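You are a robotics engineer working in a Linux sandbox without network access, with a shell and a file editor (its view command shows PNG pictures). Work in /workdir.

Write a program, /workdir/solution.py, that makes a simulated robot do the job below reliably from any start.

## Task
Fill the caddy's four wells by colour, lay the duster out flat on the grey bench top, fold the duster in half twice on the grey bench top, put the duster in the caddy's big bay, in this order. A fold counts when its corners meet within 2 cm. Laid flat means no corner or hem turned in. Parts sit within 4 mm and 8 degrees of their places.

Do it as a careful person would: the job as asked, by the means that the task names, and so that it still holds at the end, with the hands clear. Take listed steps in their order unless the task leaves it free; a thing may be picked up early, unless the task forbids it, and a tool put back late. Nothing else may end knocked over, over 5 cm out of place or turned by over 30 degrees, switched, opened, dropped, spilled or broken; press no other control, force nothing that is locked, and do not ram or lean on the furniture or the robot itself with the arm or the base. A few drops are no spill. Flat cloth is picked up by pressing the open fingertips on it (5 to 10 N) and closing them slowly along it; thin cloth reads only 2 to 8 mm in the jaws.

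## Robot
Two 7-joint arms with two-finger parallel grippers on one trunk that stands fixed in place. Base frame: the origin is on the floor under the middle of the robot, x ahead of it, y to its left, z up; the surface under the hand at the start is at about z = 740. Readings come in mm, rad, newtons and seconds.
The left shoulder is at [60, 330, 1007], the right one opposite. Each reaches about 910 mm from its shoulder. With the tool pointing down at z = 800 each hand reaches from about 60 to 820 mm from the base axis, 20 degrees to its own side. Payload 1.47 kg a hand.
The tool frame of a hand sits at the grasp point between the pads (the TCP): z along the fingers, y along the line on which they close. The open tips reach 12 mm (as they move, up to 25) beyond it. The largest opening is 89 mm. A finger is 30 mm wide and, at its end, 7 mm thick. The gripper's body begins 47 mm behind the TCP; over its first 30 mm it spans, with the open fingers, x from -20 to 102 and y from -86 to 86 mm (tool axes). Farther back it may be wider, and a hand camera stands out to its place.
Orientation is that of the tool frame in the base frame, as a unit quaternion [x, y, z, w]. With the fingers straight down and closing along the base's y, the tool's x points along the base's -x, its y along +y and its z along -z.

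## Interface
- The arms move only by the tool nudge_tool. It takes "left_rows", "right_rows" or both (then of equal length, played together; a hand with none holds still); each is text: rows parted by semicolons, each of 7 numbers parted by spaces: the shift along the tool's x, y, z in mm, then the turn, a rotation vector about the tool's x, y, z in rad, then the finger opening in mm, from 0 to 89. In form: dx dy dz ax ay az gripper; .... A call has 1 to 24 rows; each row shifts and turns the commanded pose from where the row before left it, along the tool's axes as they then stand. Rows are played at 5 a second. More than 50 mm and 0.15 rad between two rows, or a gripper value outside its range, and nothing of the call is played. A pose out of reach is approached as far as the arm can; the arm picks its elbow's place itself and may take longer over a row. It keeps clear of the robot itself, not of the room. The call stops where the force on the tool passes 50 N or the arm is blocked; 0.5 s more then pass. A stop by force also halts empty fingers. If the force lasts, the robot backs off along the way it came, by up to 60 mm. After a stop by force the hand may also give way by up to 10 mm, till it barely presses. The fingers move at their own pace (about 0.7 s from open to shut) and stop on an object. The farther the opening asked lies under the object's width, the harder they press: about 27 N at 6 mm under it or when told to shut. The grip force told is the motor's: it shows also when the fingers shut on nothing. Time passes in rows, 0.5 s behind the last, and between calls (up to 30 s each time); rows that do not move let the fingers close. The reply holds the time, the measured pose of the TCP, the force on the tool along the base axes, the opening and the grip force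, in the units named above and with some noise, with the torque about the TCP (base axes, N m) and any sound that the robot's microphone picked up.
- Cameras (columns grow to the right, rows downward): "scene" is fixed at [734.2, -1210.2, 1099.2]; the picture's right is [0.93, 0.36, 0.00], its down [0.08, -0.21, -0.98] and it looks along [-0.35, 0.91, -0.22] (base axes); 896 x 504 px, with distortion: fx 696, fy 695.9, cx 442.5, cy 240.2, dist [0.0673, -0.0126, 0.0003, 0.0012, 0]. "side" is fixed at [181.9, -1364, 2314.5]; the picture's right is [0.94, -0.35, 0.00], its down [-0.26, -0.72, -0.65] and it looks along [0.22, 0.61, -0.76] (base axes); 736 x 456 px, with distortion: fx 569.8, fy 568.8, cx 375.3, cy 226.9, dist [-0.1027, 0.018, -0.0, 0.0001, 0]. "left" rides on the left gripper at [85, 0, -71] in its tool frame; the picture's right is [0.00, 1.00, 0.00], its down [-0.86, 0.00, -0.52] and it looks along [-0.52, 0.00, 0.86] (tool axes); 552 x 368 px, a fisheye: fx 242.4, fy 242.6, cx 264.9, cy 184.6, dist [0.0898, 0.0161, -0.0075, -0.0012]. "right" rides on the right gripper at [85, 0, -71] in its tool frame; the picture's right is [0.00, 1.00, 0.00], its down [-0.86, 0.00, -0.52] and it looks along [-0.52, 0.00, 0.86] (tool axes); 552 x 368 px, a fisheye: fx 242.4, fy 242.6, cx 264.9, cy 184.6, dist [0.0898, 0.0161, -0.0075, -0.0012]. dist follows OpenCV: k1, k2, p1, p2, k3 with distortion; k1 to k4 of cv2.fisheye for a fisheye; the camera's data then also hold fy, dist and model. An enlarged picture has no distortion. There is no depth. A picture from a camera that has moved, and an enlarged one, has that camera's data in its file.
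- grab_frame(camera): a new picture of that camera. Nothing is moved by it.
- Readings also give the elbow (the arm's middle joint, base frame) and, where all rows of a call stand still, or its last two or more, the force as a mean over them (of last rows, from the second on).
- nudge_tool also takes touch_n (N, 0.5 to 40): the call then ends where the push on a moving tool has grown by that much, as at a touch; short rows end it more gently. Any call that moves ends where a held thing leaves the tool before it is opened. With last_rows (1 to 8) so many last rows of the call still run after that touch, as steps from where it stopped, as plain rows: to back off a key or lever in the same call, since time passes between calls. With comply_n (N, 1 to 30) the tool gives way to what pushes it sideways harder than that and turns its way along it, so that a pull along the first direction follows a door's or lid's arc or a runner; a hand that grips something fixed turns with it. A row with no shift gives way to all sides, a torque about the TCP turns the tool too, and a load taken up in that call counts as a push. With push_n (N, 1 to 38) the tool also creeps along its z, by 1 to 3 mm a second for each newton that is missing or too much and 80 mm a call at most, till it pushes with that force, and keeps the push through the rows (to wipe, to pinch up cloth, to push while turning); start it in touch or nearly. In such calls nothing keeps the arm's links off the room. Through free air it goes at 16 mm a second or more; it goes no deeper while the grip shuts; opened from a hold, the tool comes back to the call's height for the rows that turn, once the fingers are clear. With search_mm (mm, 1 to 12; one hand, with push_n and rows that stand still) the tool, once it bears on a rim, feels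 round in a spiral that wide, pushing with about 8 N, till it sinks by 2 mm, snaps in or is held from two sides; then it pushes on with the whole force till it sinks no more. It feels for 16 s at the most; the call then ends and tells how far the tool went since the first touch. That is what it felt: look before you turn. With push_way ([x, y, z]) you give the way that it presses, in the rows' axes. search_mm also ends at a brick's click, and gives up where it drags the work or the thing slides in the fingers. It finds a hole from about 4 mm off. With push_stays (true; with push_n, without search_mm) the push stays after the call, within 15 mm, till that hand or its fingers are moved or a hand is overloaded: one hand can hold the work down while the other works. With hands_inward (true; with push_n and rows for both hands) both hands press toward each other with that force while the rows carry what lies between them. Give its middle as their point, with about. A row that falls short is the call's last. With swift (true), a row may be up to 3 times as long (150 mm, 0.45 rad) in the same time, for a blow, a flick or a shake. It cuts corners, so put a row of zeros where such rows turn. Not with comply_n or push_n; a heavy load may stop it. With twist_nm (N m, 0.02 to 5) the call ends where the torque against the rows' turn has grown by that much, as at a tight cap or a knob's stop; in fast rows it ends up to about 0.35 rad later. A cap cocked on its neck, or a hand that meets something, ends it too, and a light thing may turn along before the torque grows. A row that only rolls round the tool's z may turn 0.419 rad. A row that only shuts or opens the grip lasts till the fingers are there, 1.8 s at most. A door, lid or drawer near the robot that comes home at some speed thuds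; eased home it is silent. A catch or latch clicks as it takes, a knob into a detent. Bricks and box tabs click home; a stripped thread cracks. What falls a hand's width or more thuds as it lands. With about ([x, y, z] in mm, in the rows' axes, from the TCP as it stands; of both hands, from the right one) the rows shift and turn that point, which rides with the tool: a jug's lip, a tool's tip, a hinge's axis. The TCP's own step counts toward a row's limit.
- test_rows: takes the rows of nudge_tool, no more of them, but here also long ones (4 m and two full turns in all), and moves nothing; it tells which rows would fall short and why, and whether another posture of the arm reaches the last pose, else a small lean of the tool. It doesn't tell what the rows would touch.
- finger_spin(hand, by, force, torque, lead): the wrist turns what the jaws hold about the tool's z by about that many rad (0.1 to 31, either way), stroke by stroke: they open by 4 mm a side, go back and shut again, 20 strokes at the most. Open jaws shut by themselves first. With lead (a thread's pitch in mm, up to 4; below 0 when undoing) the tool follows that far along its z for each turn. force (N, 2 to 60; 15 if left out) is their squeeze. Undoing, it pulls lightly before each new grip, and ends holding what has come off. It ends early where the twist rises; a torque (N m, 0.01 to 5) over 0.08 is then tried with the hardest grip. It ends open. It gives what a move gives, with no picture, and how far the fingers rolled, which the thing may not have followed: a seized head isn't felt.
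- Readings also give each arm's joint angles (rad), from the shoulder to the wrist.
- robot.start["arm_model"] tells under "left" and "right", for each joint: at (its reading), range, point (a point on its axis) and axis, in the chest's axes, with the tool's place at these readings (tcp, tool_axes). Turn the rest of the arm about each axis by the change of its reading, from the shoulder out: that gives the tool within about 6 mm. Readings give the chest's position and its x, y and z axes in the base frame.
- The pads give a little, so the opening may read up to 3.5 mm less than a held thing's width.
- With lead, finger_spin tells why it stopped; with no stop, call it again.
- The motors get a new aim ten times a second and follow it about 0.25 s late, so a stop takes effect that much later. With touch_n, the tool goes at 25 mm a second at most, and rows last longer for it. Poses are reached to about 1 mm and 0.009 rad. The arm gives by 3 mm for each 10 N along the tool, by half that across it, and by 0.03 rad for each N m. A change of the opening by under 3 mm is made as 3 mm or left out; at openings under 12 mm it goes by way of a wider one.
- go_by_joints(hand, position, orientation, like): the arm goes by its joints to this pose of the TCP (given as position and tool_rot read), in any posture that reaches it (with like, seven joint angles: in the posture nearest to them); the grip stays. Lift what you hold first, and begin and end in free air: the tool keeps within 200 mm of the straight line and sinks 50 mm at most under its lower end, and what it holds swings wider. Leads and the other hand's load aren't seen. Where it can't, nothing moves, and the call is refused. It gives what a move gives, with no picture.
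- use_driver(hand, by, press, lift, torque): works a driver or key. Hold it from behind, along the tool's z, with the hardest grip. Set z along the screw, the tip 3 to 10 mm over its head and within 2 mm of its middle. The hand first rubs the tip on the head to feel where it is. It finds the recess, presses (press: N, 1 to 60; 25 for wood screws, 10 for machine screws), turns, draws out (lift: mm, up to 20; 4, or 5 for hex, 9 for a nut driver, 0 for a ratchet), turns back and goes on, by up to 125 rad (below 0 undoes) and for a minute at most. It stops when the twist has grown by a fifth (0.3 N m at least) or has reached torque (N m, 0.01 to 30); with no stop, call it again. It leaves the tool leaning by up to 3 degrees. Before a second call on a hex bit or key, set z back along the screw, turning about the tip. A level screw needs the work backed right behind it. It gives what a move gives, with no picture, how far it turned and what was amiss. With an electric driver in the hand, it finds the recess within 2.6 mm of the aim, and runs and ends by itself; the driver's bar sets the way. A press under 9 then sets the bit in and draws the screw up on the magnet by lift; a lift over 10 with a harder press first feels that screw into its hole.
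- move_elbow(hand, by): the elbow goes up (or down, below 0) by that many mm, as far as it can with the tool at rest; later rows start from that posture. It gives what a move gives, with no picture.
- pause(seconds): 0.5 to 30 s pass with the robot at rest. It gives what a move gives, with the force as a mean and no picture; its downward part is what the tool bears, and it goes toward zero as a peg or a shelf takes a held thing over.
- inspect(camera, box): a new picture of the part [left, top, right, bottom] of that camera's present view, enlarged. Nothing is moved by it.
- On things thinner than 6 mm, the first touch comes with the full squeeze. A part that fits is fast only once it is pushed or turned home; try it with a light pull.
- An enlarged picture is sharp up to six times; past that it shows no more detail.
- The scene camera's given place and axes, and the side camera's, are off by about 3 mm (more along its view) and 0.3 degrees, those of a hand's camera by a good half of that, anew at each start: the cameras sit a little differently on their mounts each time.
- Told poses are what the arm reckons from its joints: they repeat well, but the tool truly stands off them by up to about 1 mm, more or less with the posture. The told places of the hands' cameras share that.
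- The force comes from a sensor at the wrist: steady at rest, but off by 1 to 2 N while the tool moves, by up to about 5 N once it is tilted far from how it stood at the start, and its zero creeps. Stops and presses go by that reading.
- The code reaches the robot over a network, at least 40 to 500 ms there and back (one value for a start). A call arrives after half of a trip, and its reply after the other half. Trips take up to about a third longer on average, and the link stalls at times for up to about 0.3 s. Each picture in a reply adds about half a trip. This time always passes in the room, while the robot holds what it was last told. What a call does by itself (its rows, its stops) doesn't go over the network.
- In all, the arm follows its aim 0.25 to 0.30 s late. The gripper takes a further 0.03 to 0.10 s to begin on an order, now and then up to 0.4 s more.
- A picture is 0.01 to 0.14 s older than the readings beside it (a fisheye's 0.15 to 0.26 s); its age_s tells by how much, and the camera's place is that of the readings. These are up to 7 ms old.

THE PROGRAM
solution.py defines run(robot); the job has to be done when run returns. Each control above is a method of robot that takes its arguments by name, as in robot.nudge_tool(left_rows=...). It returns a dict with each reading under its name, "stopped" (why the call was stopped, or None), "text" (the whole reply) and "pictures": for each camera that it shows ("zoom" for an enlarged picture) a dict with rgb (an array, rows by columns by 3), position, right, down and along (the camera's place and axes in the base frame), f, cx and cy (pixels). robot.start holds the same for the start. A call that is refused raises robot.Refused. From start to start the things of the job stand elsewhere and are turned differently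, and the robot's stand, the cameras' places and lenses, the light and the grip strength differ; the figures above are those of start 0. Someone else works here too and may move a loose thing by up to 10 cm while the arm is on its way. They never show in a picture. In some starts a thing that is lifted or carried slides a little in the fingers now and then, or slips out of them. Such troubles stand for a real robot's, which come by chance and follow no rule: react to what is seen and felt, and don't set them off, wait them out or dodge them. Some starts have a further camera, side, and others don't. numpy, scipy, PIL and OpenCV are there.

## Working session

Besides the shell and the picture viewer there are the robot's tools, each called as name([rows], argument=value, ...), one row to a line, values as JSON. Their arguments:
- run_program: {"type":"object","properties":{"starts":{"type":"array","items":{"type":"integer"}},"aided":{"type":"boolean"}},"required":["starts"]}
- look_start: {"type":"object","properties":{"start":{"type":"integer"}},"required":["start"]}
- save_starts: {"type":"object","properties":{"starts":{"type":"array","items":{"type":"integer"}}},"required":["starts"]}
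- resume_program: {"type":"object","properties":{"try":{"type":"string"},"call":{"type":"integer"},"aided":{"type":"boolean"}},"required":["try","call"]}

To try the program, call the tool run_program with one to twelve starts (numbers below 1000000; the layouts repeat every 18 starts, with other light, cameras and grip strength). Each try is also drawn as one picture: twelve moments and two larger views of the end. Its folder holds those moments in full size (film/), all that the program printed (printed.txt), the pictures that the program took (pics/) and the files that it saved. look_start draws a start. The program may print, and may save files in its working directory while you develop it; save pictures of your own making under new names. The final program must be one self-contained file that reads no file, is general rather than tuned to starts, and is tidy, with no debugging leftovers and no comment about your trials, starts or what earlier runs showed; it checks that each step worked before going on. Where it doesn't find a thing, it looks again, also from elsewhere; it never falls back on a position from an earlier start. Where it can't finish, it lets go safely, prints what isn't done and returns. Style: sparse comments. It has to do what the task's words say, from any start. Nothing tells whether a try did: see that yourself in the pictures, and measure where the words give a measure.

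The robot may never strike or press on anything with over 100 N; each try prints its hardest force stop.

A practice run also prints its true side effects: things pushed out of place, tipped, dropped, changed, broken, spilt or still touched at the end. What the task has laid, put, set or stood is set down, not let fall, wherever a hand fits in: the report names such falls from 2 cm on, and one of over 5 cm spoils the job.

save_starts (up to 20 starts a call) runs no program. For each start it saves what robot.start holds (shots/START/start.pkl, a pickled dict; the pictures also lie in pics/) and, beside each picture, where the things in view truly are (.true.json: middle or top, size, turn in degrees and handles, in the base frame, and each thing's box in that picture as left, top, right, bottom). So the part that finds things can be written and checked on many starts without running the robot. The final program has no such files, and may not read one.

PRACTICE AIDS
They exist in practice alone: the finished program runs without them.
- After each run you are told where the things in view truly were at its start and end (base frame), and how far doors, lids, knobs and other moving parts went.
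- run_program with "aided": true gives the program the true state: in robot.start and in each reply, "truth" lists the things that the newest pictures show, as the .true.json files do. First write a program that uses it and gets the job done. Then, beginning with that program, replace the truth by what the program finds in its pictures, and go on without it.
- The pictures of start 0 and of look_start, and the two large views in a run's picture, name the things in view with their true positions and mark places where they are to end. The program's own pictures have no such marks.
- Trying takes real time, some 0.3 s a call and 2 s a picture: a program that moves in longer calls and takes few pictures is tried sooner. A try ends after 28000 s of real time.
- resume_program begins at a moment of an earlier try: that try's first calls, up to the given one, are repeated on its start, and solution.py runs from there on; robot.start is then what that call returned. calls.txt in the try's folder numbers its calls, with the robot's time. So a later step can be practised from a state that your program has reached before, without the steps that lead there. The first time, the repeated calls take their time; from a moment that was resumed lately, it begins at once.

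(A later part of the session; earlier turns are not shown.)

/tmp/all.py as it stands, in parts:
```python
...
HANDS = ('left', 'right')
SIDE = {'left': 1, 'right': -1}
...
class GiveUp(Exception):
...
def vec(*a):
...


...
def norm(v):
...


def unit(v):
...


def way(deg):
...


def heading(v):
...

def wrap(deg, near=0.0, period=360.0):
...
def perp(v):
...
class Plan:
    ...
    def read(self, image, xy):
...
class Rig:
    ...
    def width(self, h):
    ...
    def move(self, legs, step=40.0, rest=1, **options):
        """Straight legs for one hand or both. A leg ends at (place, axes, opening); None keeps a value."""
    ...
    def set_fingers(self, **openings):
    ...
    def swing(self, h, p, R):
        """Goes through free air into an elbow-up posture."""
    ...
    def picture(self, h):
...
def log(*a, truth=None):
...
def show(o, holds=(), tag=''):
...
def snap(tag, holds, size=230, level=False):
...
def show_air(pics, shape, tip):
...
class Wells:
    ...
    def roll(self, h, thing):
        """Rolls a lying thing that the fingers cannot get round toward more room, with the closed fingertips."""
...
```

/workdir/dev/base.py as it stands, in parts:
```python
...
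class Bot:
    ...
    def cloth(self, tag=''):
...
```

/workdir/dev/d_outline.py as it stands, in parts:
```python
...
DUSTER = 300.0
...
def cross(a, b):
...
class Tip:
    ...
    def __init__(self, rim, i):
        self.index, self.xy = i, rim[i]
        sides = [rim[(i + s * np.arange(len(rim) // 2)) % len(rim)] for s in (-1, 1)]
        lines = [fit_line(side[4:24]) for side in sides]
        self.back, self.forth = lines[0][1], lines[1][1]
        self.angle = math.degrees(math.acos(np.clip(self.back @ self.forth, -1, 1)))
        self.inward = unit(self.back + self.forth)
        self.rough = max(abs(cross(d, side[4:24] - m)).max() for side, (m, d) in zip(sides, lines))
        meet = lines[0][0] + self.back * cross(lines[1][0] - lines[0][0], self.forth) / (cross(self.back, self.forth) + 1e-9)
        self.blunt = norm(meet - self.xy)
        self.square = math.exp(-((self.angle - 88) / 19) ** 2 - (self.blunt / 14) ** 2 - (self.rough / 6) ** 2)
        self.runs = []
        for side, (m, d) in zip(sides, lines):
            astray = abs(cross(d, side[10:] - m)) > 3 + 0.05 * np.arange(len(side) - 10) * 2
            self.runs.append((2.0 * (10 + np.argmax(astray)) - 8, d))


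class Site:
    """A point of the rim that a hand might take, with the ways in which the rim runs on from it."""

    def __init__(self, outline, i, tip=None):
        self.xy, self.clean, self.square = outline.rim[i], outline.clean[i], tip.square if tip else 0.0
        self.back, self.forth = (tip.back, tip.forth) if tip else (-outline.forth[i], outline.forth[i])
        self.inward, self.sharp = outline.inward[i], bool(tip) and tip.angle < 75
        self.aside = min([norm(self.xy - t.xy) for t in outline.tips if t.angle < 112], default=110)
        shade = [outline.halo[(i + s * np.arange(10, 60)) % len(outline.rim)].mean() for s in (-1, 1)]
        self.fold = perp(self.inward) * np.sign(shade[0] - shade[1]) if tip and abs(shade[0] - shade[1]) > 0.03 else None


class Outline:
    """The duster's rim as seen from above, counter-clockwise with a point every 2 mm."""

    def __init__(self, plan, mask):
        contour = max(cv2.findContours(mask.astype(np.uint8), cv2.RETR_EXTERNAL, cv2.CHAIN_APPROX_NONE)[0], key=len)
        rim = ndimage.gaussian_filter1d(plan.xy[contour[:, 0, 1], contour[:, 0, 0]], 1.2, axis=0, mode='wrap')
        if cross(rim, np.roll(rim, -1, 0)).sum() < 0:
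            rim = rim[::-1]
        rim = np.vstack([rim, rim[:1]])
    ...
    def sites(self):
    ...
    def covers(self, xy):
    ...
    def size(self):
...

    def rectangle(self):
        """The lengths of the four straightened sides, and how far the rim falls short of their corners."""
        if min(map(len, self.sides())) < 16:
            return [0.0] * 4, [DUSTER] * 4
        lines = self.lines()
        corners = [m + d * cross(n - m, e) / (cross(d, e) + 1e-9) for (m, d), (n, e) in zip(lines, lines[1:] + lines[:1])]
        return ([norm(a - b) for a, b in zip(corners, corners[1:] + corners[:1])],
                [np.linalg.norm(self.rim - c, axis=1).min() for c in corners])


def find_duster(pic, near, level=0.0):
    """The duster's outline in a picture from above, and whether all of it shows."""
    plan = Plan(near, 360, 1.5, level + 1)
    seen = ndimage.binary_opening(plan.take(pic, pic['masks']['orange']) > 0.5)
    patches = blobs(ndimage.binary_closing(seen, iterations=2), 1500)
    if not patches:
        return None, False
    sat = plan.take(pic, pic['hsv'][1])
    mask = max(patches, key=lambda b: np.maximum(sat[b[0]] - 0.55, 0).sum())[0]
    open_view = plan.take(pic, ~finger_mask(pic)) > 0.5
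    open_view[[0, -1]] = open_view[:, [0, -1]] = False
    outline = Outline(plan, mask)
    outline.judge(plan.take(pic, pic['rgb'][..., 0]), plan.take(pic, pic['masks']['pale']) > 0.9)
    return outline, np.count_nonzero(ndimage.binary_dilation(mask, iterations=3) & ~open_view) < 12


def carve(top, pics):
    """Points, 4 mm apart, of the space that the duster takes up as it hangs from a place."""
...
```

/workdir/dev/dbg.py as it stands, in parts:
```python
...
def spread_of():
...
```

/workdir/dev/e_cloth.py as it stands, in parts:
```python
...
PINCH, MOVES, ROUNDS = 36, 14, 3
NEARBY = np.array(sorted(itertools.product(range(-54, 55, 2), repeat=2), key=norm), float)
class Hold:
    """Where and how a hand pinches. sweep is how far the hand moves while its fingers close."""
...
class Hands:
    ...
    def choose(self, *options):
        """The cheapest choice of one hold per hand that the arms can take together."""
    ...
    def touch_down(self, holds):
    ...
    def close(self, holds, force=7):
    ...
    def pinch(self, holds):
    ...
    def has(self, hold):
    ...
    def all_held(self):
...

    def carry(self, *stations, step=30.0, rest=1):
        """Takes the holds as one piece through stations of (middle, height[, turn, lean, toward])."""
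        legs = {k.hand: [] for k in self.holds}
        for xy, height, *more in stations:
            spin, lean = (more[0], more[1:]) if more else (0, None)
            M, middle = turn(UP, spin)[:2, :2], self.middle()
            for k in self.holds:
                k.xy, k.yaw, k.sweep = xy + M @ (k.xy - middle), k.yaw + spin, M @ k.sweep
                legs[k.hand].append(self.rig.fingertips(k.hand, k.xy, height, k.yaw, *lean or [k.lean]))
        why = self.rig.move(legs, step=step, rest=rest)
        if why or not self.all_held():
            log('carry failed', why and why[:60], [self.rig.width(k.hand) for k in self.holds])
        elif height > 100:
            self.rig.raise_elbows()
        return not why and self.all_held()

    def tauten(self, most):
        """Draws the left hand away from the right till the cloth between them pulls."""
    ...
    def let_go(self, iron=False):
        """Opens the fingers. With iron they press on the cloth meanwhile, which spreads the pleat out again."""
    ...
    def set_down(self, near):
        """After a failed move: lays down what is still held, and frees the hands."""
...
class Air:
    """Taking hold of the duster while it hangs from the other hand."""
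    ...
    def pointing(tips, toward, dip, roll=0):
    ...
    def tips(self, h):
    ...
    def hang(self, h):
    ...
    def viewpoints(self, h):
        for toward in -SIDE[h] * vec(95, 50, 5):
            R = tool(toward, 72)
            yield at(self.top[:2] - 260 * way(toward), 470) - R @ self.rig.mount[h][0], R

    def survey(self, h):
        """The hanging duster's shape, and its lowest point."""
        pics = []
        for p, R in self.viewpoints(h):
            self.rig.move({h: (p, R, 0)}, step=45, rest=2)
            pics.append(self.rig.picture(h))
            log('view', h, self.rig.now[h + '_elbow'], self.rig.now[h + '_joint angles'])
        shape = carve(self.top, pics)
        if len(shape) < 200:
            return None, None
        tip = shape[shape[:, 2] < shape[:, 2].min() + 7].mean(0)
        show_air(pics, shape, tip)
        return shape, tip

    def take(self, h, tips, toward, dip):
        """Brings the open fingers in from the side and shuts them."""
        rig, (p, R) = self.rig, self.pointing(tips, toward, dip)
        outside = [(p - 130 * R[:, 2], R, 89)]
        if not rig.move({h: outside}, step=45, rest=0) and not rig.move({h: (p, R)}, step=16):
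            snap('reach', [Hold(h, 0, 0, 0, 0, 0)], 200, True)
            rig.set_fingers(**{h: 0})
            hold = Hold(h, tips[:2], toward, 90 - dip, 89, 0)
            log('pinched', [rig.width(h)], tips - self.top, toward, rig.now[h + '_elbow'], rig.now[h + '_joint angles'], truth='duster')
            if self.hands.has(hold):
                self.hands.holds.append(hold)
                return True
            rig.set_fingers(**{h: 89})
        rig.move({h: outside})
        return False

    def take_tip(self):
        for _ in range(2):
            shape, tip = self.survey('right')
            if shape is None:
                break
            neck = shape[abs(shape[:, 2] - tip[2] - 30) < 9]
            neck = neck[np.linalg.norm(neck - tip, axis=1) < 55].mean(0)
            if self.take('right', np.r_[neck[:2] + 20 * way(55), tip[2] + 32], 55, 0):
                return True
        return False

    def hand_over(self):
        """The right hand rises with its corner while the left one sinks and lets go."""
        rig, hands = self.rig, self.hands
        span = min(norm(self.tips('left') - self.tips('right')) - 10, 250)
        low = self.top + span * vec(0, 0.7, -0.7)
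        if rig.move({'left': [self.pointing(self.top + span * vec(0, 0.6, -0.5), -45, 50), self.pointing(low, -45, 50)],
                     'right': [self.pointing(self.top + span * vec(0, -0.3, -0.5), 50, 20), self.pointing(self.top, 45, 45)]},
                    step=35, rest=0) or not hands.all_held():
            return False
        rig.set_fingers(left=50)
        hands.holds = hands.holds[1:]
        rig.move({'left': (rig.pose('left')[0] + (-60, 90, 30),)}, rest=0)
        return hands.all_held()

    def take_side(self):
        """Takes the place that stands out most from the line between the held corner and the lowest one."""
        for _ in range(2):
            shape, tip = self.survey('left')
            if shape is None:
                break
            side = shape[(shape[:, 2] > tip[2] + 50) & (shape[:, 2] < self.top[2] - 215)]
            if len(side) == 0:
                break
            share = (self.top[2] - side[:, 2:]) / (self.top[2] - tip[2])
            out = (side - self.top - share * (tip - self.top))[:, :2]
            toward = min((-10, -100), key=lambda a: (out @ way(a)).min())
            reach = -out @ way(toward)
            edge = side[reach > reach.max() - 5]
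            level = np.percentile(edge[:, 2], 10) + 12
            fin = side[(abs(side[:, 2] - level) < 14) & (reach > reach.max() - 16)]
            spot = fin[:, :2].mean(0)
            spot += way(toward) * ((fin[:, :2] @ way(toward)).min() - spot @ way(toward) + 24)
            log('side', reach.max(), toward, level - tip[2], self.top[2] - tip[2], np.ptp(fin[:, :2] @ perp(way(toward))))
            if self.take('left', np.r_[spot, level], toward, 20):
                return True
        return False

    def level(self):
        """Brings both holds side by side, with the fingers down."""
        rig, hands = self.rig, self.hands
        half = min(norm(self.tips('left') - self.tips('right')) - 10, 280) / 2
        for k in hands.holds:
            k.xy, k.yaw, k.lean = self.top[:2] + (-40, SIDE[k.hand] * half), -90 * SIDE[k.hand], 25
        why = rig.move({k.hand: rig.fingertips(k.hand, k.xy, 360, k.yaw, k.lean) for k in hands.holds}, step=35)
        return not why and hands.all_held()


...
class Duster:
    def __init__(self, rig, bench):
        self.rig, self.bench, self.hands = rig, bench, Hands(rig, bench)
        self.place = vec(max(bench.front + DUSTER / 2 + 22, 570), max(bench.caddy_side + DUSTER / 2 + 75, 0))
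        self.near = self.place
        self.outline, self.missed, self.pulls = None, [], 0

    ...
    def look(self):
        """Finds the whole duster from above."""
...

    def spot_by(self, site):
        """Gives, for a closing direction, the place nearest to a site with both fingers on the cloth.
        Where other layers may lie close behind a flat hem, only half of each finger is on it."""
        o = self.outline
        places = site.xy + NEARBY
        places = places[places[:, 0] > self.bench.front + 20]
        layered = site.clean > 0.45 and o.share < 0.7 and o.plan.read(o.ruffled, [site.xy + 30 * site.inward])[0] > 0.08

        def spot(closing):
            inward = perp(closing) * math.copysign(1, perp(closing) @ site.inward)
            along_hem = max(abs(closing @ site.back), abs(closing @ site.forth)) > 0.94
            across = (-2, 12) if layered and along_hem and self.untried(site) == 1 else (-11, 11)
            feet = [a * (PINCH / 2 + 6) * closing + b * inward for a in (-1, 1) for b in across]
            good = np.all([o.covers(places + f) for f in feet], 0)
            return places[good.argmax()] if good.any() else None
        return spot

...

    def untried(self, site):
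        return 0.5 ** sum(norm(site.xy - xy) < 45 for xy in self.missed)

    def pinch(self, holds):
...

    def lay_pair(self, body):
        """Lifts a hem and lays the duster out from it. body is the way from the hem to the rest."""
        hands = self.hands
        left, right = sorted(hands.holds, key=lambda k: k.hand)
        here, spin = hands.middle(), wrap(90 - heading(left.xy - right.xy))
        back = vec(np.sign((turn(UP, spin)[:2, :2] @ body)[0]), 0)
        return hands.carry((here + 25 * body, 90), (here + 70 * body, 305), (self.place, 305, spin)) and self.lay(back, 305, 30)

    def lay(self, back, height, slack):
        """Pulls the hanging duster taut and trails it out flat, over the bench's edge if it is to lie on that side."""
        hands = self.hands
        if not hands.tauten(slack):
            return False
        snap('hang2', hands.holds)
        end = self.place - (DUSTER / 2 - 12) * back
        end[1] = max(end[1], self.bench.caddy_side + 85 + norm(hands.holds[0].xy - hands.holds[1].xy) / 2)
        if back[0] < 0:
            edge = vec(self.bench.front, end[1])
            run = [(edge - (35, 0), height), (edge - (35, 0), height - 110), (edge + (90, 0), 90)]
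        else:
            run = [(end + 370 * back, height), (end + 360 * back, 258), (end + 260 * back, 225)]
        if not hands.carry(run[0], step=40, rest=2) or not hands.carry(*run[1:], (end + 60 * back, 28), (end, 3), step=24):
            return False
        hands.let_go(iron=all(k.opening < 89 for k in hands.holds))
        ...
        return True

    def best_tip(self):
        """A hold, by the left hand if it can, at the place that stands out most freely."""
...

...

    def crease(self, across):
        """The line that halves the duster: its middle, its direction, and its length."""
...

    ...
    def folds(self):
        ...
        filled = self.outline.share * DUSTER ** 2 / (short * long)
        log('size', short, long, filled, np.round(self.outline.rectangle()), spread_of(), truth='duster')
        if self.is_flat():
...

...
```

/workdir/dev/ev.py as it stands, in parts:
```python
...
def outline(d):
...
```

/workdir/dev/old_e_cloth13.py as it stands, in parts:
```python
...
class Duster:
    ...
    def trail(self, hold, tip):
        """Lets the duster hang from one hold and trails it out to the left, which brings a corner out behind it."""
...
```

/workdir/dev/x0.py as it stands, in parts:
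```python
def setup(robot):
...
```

View /workdir/v/a.png

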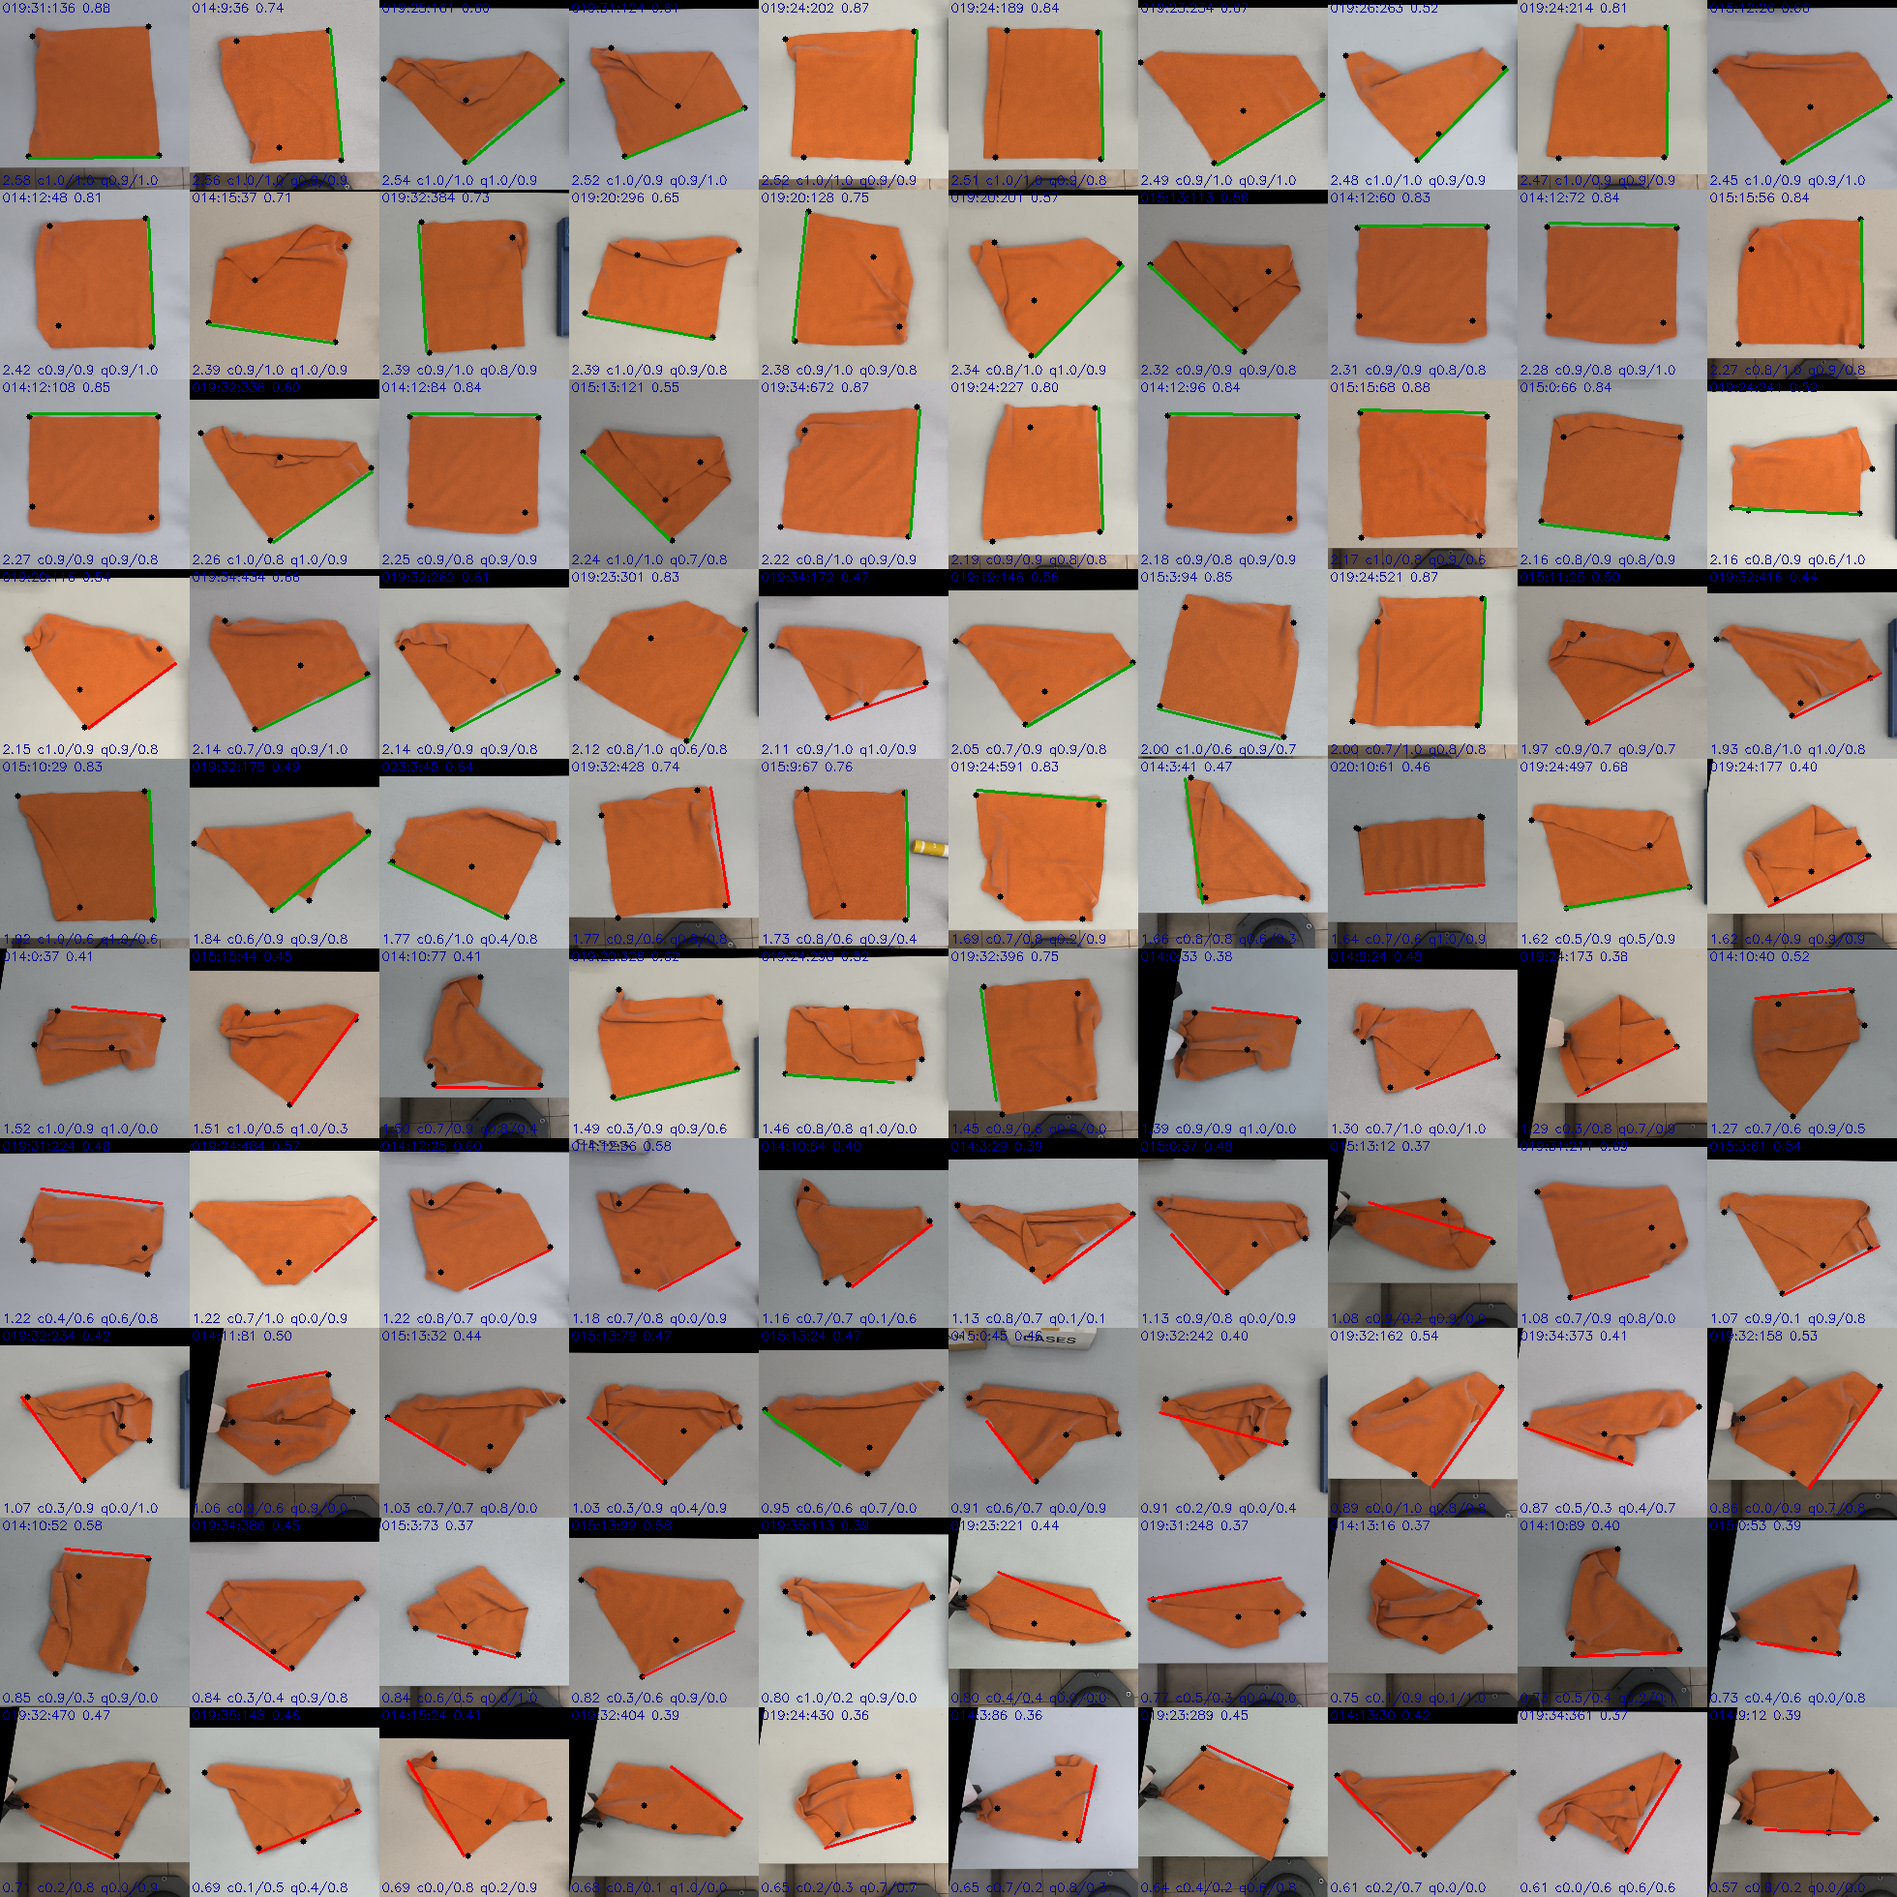

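```bash
cd /workdir/dev; cp e_cloth.py old/e_cloth23.py; python3 - <<'EOF'
s=open('e_cloth.py').read()
def between(a,b,new):
    global s
    i=s.index(a); j=s.index(b,i)
    s=s[:i]+new+s[j:]
def rep(a,b):
    global s
    assert s.count(a)==1,(s.count(a),a)
    s=s.replace(a,b)
between("    def survey(self, h):","    def hand_over(self):",'''    def survey(self, h):
        """The hanging duster's shape, and its lowest point."""
        pics = []
        for p, R in self.viewpoints(h):
            if not self.rig.swing(h, p, R):
                self.rig.move({h: (p, R)}, step=45)
            pics.append(self.rig.picture(h))
        shape = carve(self.top, pics)
        if len(shape) < 200 or not self.hands.all_held():
            return None, None
        tip = shape[shape[:, 2] < shape[:, 2].min() + 7].mean(0)
        show_air(pics, shape, tip)
        return shape, tip

    def take(self, h, tips, toward, dip, thickest):
        """Brings the open fingers in from the side and shuts them."""
        rig, (p, R) = self.rig, self.pointing(tips, toward, dip)
        outside = p - 130 * R[:, 2], R
        if not rig.swing(h, *outside):
            log('no swing', h, outside[0], toward)
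            return False
        if not rig.move({h: [(*outside, 89), (p, R)]}, step=18):
            snap('reach', [Hold(h, 0, 0, 0, 0, 0)], 200, True)
            rig.set_fingers(**{h: 0})
            hold = Hold(h, tips[:2], toward, 90 - dip, 89, 0)
            log('pinched', [rig.width(h)], tips - self.top, toward, rig.now[h + '_elbow'], truth='duster')
            if self.hands.has(hold) and rig.width(h) < thickest:
                self.hands.holds.append(hold)
                return True
            rig.set_fingers(**{h: 89})
        rig.move({h: outside}, step=25)
        return False

    def take_tip(self):
        for above, thickest in ((15, 6), (28, 12)):
            shape, tip = self.survey('right')
            if shape is None:
                break
            neck = shape[abs(shape[:, 2] - tip[2] - above) < 7]
            neck = neck[np.linalg.norm(neck - tip, axis=1) < 50].mean(0)
            if self.take('right', np.r_[neck[:2] + 24 * way(80), tip[2] + above - 5], 80, 12, thickest):
                return True
        return False

''')
between("    def take_side(self):","    def level(self):",'''    def take_side(self):
        """Takes the flute that stands out most from the line between the held corner and the lowest one."""
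        tried = []
        for thickest in (3.6, 3.6, 8):
            shape, tip = self.survey('left')
            if shape is None:
                break
            side = shape[(shape[:, 2] > tip[2] + 50) & (shape[:, 2] < self.top[2] - 195)]
            if len(side) == 0:
                break
            share = (self.top[2] - side[:, 2:]) / (self.top[2] - tip[2])
            out = (side - self.top - share * (tip - self.top))[:, :2]
            toward = min((-5, -95), key=lambda a: (out @ way(a)).min() + 20 * tried.count(a))
            reach = -out @ way(toward)
            level = np.percentile(side[reach > reach.max() - 5, 2], 10) + 10
            fin = side[(abs(side[:, 2] - level) < 14) & (reach > reach.max() - 16), :2]
            spot = fin.mean(0)
            spot += way(toward) * ((fin @ way(toward)).min() - spot @ way(toward) + 31)
            log('side', reach.max(), toward, level - tip[2], self.top[2] - tip[2], np.ptp(fin @ perp(way(toward))))
            if self.take('left', np.r_[spot, level], toward, 20, thickest):
                return True
            tried.append(toward)
        return False

''')
rep("for toward in -SIDE[h] * vec(95, 50, 5):","for toward in -SIDE[h] * vec(5, 50, 95):")
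rep("self.pointing(self.top + span * vec(0, -0.3, -0.5), 50, 20)","self.pointing(self.top + span * vec(0, -0.3, -0.5), 70, 35)")
rep("max(bench.caddy_side + DUSTER / 2 + 75, 0))","max(bench.caddy_side + DUSTER / 2 + 75, 90))")
between("    def spot_by(self, site):","    def untried(self, site):",'''    def spot_by(self, site, opening=PINCH):
        """Gives, for a closing direction, the place nearest to a site with both fingers well on the cloth."""
        places = site + NEARBY
        places = places[places[:, 0] > self.bench.front + 20]

        def spot(closing):
            feet = [a * (opening / 2 + 12) * closing + b * perp(closing) for a in (-1, 1) for b in (-12, 12)]
            good = np.all([self.outline.covers(places + f) for f in feet], 0)
            return places[good.argmax()] if good.any() else None
        return spot

    def hem_holds(self, a, b):
        """The cheapest way to take a hem's ends so that the hands can then turn to face the robot."""
        along, plans = unit(b - a), []
        spots = self.spot_by(a), self.spot_by(b)
        for order in (HANDS, HANDS[::-1]):
            spin = wrap(90 - heading(-along * SIDE[order[0]]))
            if abs(spin) > 115:
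                continue
            options = [self.hands.options(h, spot, along, PINCH, 90, spin) for h, spot in zip(order, spots)]
            for holds, inward in zip(options, (along, -along)):
                for k in holds:
                    closing = way(k.yaw + 90)
                    k.sweep = 16 * (closing @ inward) * closing
                    k.cost += 2 * abs(cross(closing, along) * (closing @ along))
            holds = self.hands.choose(*options)
            if holds:
                misses_edge = (order == HANDS) * (3 + 4 * self.pulls)
                plans.append((sum(k.cost for k in holds) + 0.002 * abs(spin) + misses_edge, holds))
        return min(plans, key=lambda v: v[0], default=(0, None))

    def best_hem(self):
        """The most promising free hem of a rumpled duster: (worth, holds, way to the body)."""
        hems = []
        for a, b in itertools.permutations(self.outline.sites(), 2):
            length, along = norm(b.xy - a.xy), unit(b.xy - a.xy)
            if 170 < length < DUSTER + 12 and min(a.forth @ along, -b.back @ along) > 0.955:
                worth = 0.8 + 0.005 * (length - 200) + 0.4 * (a.square + b.square)
                hems.append((worth * ((0.25 + a.clean) * (0.25 + b.clean)) ** 0.6, a.xy, b.xy))
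        best, tried = (0.0, None, None), []
        for worth, a, b in sorted(hems, key=lambda v: -v[0]):
            if worth < max(best[0], 0.8) or len(tried) > 7:
                break
            if all(norm(a - p) + norm(b - q) > 35 for p, q in tried):
                tried.append((a, b))
                cost, holds = self.hem_holds(a, b)
                worth *= max(0.2, 1 - 0.05 * cost) * self.untried(a) * self.untried(b)
                if holds and worth > best[0]:
                    best = worth, holds, perp(unit(b - a))
        return best

    def best_side(self):
        """The hem to hold so that the flawed corners of a nearly flat duster trail."""
        corners, flaws = self.outline.corners(), self.outline.flaws()
        best = 0.0, None, None
        for i in range(4):
            a, b = corners[i - 1], corners[i]
            cost, holds = self.hem_holds(a, b)
            along = unit(b - a)
            worth = (5 - (flaws[i - 1] + flaws[i]) * (1 - 0.4 * abs(along[0])) - 0.17 * cost) * self.untried(a) * self.untried(b)
            log('  side', heading(-perp(along)), cost, bool(holds), worth)
            if holds and worth > best[0]:
                best = worth, holds, perp(along)
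        return best

''')
rep('''    def untried(self, site):
        return 0.5 ** sum(norm(site.xy - xy) < 45 for xy in self.missed)''','''    def untried(self, site):
        return 0.75 ** sum(norm(site - xy) < 60 for xy in self.missed)''')
rep("def lay_pair(self, body):","def lay_hem(self, body):")
between("    def best_tip(self):","    def crease(self, across):",'''    def first_hold(self):
        """A wide pinch, by the left hand if it can, near the place that stands out most."""
        o, options = self.outline, []
        rated = [((0.3 + 0.3 * s.clean + 0.4 * s.square + 0.006 * norm(s.xy - o.middle)) * self.untried(s.xy) ** 2, s)
                 for s in o.sites()]
        for (worth, site), h in itertools.product(sorted(rated, key=lambda v: -v[0])[:10], HANDS):
            holds = self.hands.options(h, self.spot_by(site.xy, 46), site.forth, 46, 90)
            for k in holds:
                k.cost += 0.03 * norm(k.xy - site.xy) + 0.002 * abs(k.yaw + 45 * SIDE[h])
            options += [(worth - 0.2 * k.cost - 2 * (h == 'right'), k) for k in self.hands.choose(holds)]
        if not options:
            raise GiveUp('the duster is out of reach')
        hold = max(options, key=lambda v: v[0])[1]
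        show(self.outline, [hold], 'unfurl')
        return hold

    def unfurl(self):
        """Lets the duster hang, hands it over by its lowest corner, takes its side and lays it out."""
        hands, hold = self.hands, self.first_hold()
        if not self.pinch([hold]):
            return False
        drift = unit(self.near - hold.xy)
        if not hands.carry((hold.xy + 40 * drift, 200), (hold.xy + 50 * drift, 400), rest=0):
            return False
        air = Air(self.rig, hands, vec(590, max(self.bench.caddy_side + 170, 20)))
        if not air.hang(hold.hand) or hold.hand == 'left' and not (air.take_tip() and air.hand_over()):
            return False
        if not (air.take_side() and air.level() and hands.tauten(150)):
            return False
        return self.lay(vec(-1 if hands.apart() < 285 else 1, 0), 345)

    def is_flat(self):
        o = self.outline
        if o.share < 0.92:
            return False
        lengths = o.lengths()
        log('flat?', o.share, np.round(lengths), np.round(o.gaps()), o.creased(), o.flaws().tolist(), truth='duster')
        return (min(lengths) > DUSTER - 21 and min(lengths[:2] + lengths[2:]) > 2 * (DUSTER - 14)
                and max(o.gaps()) < 6.8 and o.creased() < 600)

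    def lay_flat(self):
        best, stalls = 0.0, 0
        for _ in range(MOVES):
            o = self.look()
            if self.is_flat():
                show(o, [], 'FLAT')
                return True
            stalls = stalls + 1 if o.share < min(best + 0.04, 0.8) else 0
            best = max(best, o.share)
            worth, holds, body = self.best_side() if o.share > 0.89 else self.best_hem()
            if worth > 0.95 + 0.35 * stalls:
                show(o, holds, 'hem %.2f' % worth)
                done = self.pinch(holds) and self.lay_hem(body)
            else:
                best, stalls = 0.0, 0
                done = self.unfurl()
            if not done and self.hands.holds:
                self.hands.set_down(self.place)
        show(self.look(), [], 'end')
        return False

''')
rep('''        return hands.carry((here + 25 * body, 90), (here + 70 * body, 305), (self.place, 305, spin)) and self.lay(back, 305, 30)''','''        return (hands.carry((here + 25 * body, 90), (here + 70 * body, 305), (self.place, 305, spin))
                and hands.tauten(30) and self.lay(back, 305))''')
rep('''    def lay(self, back, height, slack):
        """Pulls the hanging duster taut and trails it out flat, over the bench's edge if it is to lie on that side."""
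        hands = self.hands
        if not hands.tauten(slack):
            return False
''','''    def lay(self, back, height):
        """Trails the hanging duster out flat, over the bench's edge if it is to lie on that side."""
        hands = self.hands
''')
rep("norm(hands.holds[0].xy - hands.holds[1].xy) / 2)","hands.apart() / 2)")
rep('''    def carry(self, *stations''','''    def apart(self):
        return norm(self.holds[0].xy - self.holds[1].xy)

    def carry(self, *stations''')
rep("np.round(self.outline.rectangle()), ","")
open('e_cloth.py','w').write(s)

s=open('d_outline.py').read()
between("    def rectangle(self):","def find_duster",'''    def corners(self):
        """Where the four straightened sides meet."""
        lines = self.lines()
        return np.array([m + d * cross(n - m, e) / (cross(d, e) + 1e-9)
                         for (m, d), (n, e) in zip(lines, lines[1:] + lines[:1])])

    def lengths(self):
        corners = self.corners()
        return np.linalg.norm(corners - np.roll(corners, 1, 0), axis=1)

    def gaps(self):
        """How far the rim falls short of each corner."""
        return np.array([np.linalg.norm(self.rim - c, axis=1).min() for c in self.corners()])

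    def creased(self, near=None):
        """The area of the creases, in all or round a place."""
        places = self.plan.xy[self.creases]
        return self.plan.cell ** 2 * (len(places) if near is None else np.sum(np.linalg.norm(places - near, axis=1) < 110))

    def flaws(self):
        """How badly each corner lies, from 0 to 1."""
        corners, lengths = self.corners(), self.lengths()
        short = np.clip(DUSTER - 9 - np.minimum(lengths, np.roll(lengths, -1)), 0, 12)
        shaded = [1 - self.clean[np.linalg.norm(self.rim - c, axis=1) < 70].mean() for c in corners]
        creased = np.array([self.creased(c) for c in corners])
        return np.minimum(np.maximum(self.gaps() - 4.5, 0) / 4 + creased / 600 + short * (0.02 + 0.08 * vec(*shaded)), 1)


''')
between("        self.runs = []","class Site:","\n\n")
between("        self.inward, self.sharp = outline","class Outline:","\n\n")
rep("        self.inward = unit(self.back + self.forth)\n","")
open('d_outline.py','w').write(s)
EOF
grep -n "\.runs\|\.sharp\|\.aside\|\.fold\b\|ruffled\|rectangle" *.py | grep -v old_ | cut -c1-160; cat x1.py | head -70
```

```text
d_outline.py:74:        self.ruffled = blur(self.creases.astype(np.float32), self.mask, 11)
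d_outline.py:75:        behind = self.plan.read(self.ruffled, self.rim + 16 * self.inward)
d_outline.py:86:        """The corners of the smallest rectangle round the rim."""
e_cloth.py:520:        return self.fold(holds, 7, vec(-1, 0), self.place - (90, 0))
e_cloth.py:526:        return self.fold(holds, 9, vec(0, 1), vec(middle[0], self.place[1] + 20))
x1.py:33:        lengths, gaps = o.rectangle()
x2.py:28:    print(o.rectangle(), _DBG['truth']['duster']['own_corners'])


def pinch_tests(rig, d):
    hands = d.hands
    o = d.look()
    middle, along, _ = d.crease(vec(0, 1))
    tests = [(44, 14, 0), (44, 24, -45), (30, 14, 45), (44, 3.5, -90), (56, 20, 90), (30, 7, 0), (44, 7, -45)]
    for opening, force, dy in tests:
        holds = hands.choose(hands.options('left', lambda _: middle + dy * perp(along), perp(along), opening))
        p, R = rig.fingertips('left', holds[0].xy, 20, holds[0].yaw)
        if rig.pose('left')[0][2] > BENCH + 200:
            hands.touch_down(holds)
        else:
            rig.move({'left': (p, R, opening)})
            rig.move({'left': (p - 32 * UP,)}, step=4, touch_n=3, rest=0)
        a = corners(rig)
        hands.close(holds, force)
        b = corners(rig)
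        shares = np.r_[0, 0, 0, np.linspace(13 / opening, 1.1, int(opening / 6)), 1.1]
        w = rig.width('left')
        p, R = rig.pose('left')
        rig.nudge({'left': [(p, R, opening * s) for s in shares]}, push_n=4)
        rig.move({'left': (p + 22 * UP,)})
        hands.holds = []
        c = corners(rig)
        print(opening, force, dy, 'w', w, 'z', a[:, 2] - 740, 'closed', (b - a)[:, 1], 'ironed', (c - a)[:, 1])
    show(d.look(), [], 'end')


def tuck_tests(rig, d):
    def state(tag):
        o = d.look()
        lengths, gaps = o.rectangle()
        lines = o.lines()
        cs = [m + e * cross(n - m, f) / (cross(e, f) + 1e-9) for (m, e), (n, f) in zip(lines, lines[1:] + lines[:1])]
        i = int(np.argmax(gaps))
        print(tag, np.round(gaps), _DBG['truth']['duster']['own_corners'])
        show(o, [], tag)
        return cs[i], unit(o.middle - cs[i]), gaps[i]

    def down(xy, yaw, opening):
        holds = [Hold('right', xy, wrap(yaw, 20, 180), 0, opening, 0)]
        d.hands.touch_down(holds)
        return rig.pose('right')
    c, inward, gap = state('start')
    for tag in ('iron', 'drag', 'hard'):
        if gap < 7:
            break
        if tag == 'iron':
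            p, R = down(c + 36 * inward, heading(inward) + 90, 0)
            rig.nudge({'right': [(p, R, w) for w in (0, 0, 13, 20, 27, 34, 41, 48, 55, 62, 69, 76, 76)]}, push_n=5)
        else:
            p, R = down(c + 22 * inward, heading(inward) + 90, 0)
            rig.nudge({'right': [(p + np.r_[inward, 0] * s, R, 0) for s in (0, 0, 0, 3, 6, 9, 12, 15, 18, 21, 21)]}, push_n=6 if tag == 'drag' else 25)
        d.hands.back_off(['right'])
        c, inward, gap = state(tag)


def run(robot):
    rig, d = setup(robot)
    (pinch_tests if _DBG['truth']['duster']['lies_open'] < 0.7 else tuck_tests)(rig, d)
```

```bash
cd /workdir/dev; cat > x3.py <<'EOF'


def run(robot):
    import os
    n = int(open('/tmp/variant').read()); open('/tmp/variant', 'w').write(str(n + 1))
    rig, d = setup(robot)
    hands = d.hands
    o = d.look()
    middle, along, _ = d.crease(vec(0, 1))
    opening, force, toward = [(44, 14, vec(0, 1)), (36, 14, vec(0, 1)), (44, 14, vec(-1, 0))][n]
    holds = hands.choose(hands.options('left', lambda _: middle, perp(along), opening))
    log('start', middle, o.size(), truth='duster')
    hands.touch_down(holds)
    hands.close(holds, force)
    log('closed', corners(rig).tolist())
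    end = vec(middle[0], middle[1] + 75) if toward[1] else middle - (60, 0)
    spin = wrap(heading(toward) - holds[0].yaw - 90, 0, 180)
    hands.carry((middle, 160), (end - 190 * toward, 160, spin), step=22, rest=2)
    snap('hang', holds, 130)
    lean = 0, 35, heading(-toward)
    hands.carry((end - 150 * toward, 115), (end - 40 * toward, 25, *lean), (end, 4, *lean), step=15)
    snap('laid', holds, 130)
    hands.let_go()
    d.near = end - 65 * toward
    o = d.look()
    show(o, [], 'end')
    log('end', o.size(), spread_of(), truth='duster')
EOF
echo 0 > /tmp/variant; ./mk.sh a_core.py dbg.py b_see.py c_wells.py d_outline.py e_cloth.py x0.py x3.py; python3 lint.py
```

```text
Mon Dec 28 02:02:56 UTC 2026
never used Wells
never used locate_front
never used fill
never used put_away
```

resume_program(try="015_start10", call=51, aided=true)

```text
start 10: the program ran to its end; ended at 179 s after 19 calls; force stops 0; side effects: none; picture: runs/024_start10/film.png
truly, at the start (base frame, mm): screen spray middle [465.0, -185.0, 800.0], turned 169.0 degrees; swab tube middle [502.0, -354.0, 789.0], turned -119.0 degrees; dust brush middle [549.0, -124.0, 790.0], turned -59.0 degrees; polish jar middle [514.0, -554.0, 768.0], turned -10.0 degrees; duster middle [594.0, 250.0, 761.0], its own corners [[607.0, 351.0, 741.0], [644.0, 279.0, 748.0], [522.0, 130.0, 741.0], [567.0, 310.0, 741.0]], 25% lying open; grey bench top top [785.0, -30.0, 740.0], turned -90.0 degrees; caddy's big bay top [638.0, -375.0, 744.0], turned -90.0 degrees
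truly, at the end (base frame, mm): screen spray middle [465.0, -185.0, 800.0], turned 169.0 degrees; swab tube middle [502.0, -354.0, 789.0], turned -119.0 degrees; dust brush middle [549.0, -124.0, 790.0], turned -59.0 degrees; polish jar middle [514.0, -554.0, 768.0], turned -10.0 degrees; duster middle [595.0, 141.0, 747.0], its own corners [[669.0, 77.0, 744.0], [672.0, 93.0, 742.0], [673.0, 82.0, 741.0], [671.0, 80.0, 743.0]], 25% lying open; grey bench top top [785.0, -30.0, 740.0], turned -90.0 degrees; caddy's big bay top [638.0, -375.0, 744.0], turned -90.0 degrees; cleaning caddy middle [670.0, -375.0, 755.0], turned -90.0 degrees
```

resume_program(try="015_start10", call=51, aided=true)

```text
start 10: the program ran to its end; ended at 177 s after 19 calls; force stops 0; side effects: none; picture: runs/025_start10/film.png
truly, at the start (base frame, mm): screen spray middle [465.0, -185.0, 800.0], turned 169.0 degrees; swab tube middle [502.0, -354.0, 789.0], turned -119.0 degrees; dust brush middle [549.0, -124.0, 790.0], turned -59.0 degrees; polish jar middle [514.0, -554.0, 768.0], turned -10.0 degrees; duster middle [594.0, 250.0, 761.0], its own corners [[607.0, 351.0, 741.0], [644.0, 279.0, 748.0], [522.0, 130.0, 741.0], [567.0, 310.0, 741.0]], 25% lying open; grey bench top top [785.0, -30.0, 740.0], turned -90.0 degrees; caddy's big bay top [638.0, -375.0, 744.0], turned -90.0 degrees
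truly, at the end (base frame, mm): screen spray middle [465.0, -185.0, 800.0], turned 169.0 degrees; swab tube middle [502.0, -354.0, 789.0], turned -119.0 degrees; dust brush middle [549.0, -124.0, 790.0], turned -59.0 degrees; polish jar middle [514.0, -554.0, 768.0], turned -10.0 degrees; duster middle [575.0, 118.0, 749.0], its own corners [[666.0, 75.0, 741.0], [639.0, 73.0, 745.0], [556.0, 140.0, 741.0], [550.0, -5.0, 741.0]], 33% lying open; grey bench top top [785.0, -30.0, 740.0], turned -90.0 degrees; caddy's big bay top [638.0, -375.0, 744.0], turned -90.0 degrees; cleaning caddy middle [670.0, -375.0, 755.0], turned -90.0 degrees
```

resume_program(try="015_start10", call=51, aided=true)

```text
start 10: the program ran to its end; ended at 185 s after 20 calls; force stops 0; side effects: none; picture: runs/026_start10/film.png
truly, at the start (base frame, mm): screen spray middle [465.0, -185.0, 800.0], turned 169.0 degrees; swab tube middle [502.0, -354.0, 789.0], turned -119.0 degrees; dust brush middle [549.0, -124.0, 790.0], turned -59.0 degrees; polish jar middle [514.0, -554.0, 768.0], turned -10.0 degrees; duster middle [594.0, 250.0, 761.0], its own corners [[607.0, 351.0, 741.0], [644.0, 279.0, 748.0], [522.0, 130.0, 741.0], [567.0, 310.0, 741.0]], 25% lying open; grey bench top top [785.0, -30.0, 740.0], turned -90.0 degrees; caddy's big bay top [638.0, -375.0, 744.0], turned -90.0 degrees
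truly, at the end (base frame, mm): screen spray middle [465.0, -185.0, 800.0], turned 169.0 degrees; swab tube middle [502.0, -354.0, 789.0], turned -119.0 degrees; dust brush middle [549.0, -124.0, 790.0], turned -59.0 degrees; polish jar middle [514.0, -554.0, 768.0], turned -10.0 degrees; duster middle [587.0, 122.0, 748.0], its own corners [[640.0, 41.0, 743.0], [656.0, 60.0, 758.0], [656.0, 52.0, 744.0], [660.0, 64.0, 741.0]], 27% lying open; grey bench top top [785.0, -30.0, 740.0], turned -90.0 degrees; caddy's big bay top [638.0, -375.0, 744.0], turned -90.0 degrees; cleaning caddy middle [670.0, -375.0, 755.0], turned -90.0 degrees
```

```bash
cd /workdir; for r in 024 025 026; do cut -c1-200 runs/${r}_start10/log.txt | grep -v touch; done; python3 dev/rows.py 400 4 'xxx' runs/02[456]_start10
```

```text
[3 150s 9w] start [585.2 126.5] (148.5 298.5) | TRUE 660,-19,743 656,272,753 655,277,741 660,-16,741 0.53
[6 165s 75w] pinched (3.30)
[7 165s 78w] closed ((660.0 -4.00 743.0) (656.0 254.0 753.0) (655.0 259.0 741.0) (661.0 -2.00 741.0))
[10 169s 102w] hang | TRUE 660,-23,767 662,38,770 674,24,774 666,-20,768 0.1
[12 174s 132w] laid | TRUE 668,77,744 672,94,742 673,83,741 671,80,743 0.24
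[16 179s 145w] >> end
[16 179s 145w] end (148.0 149.4) (3 4 7 11 13 16) | TRUE 669,77,744 672,93,742 673,82,741 671,80,743 0.25
[3 150s 10w] start [585.2 126.5] (148.5 298.5) | TRUE 660,-19,743 656,272,753 655,277,741 660,-16,741 0.53
[6 163s 62w] pinched (4.40)
[7 163s 65w] closed ((661.0 -3.00 743.0) (655.0 260.0 753.0) (653.0 272.0 741.0) (658.0 -12.0 741.0))
[10 167s 86w] hang | TRUE 650,7,757 622,50,757 560,119,741 569,-30,741 0.18
[12 172s 114w] laid | TRUE 666,75,741 639,73,745 556,140,741 550,-5,741 0.33
[16 177s 125w] >> end
[16 177s 125w] end (164.7 241.7) (27 107 118 128 141 145) | TRUE 666,75,741 639,73,745 556,140,741 550,-5,741 0.33
[3 150s 8w] start [585.2 126.6] (147.9 299.3) | TRUE 660,-19,743 656,272,753 655,277,741 660,-16,741 0.53
[6 165s 55w] pinched (5.30)
[7 165s 58w] closed ((663.0 -3.00 743.0) (658.0 254.0 753.0) (657.0 260.0 741.0) (663.0 -1.00 741.0))
[10 170s 89w] hang | TRUE 672,55,767 743,60,765 727,46,764 688,60,755 0.1
[12 175s 122w] laid | TRUE 639,41,742 655,60,758 656,52,744 660,64,741 0.26
[15 181s 134w] straighten left (-5.90 156.9 1239.8) [  40.9  341.5 1304. ] (2.18 0.75 -2.11 1.95 0.64 1.32 -0.04)
[17 185s 140w] >> end
[17 185s 140w] end (151.9 154.8) (13 16 18 19 29 31) | TRUE 640,41,743 656,60,758 656,52,744 660,64,741 0.27
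```

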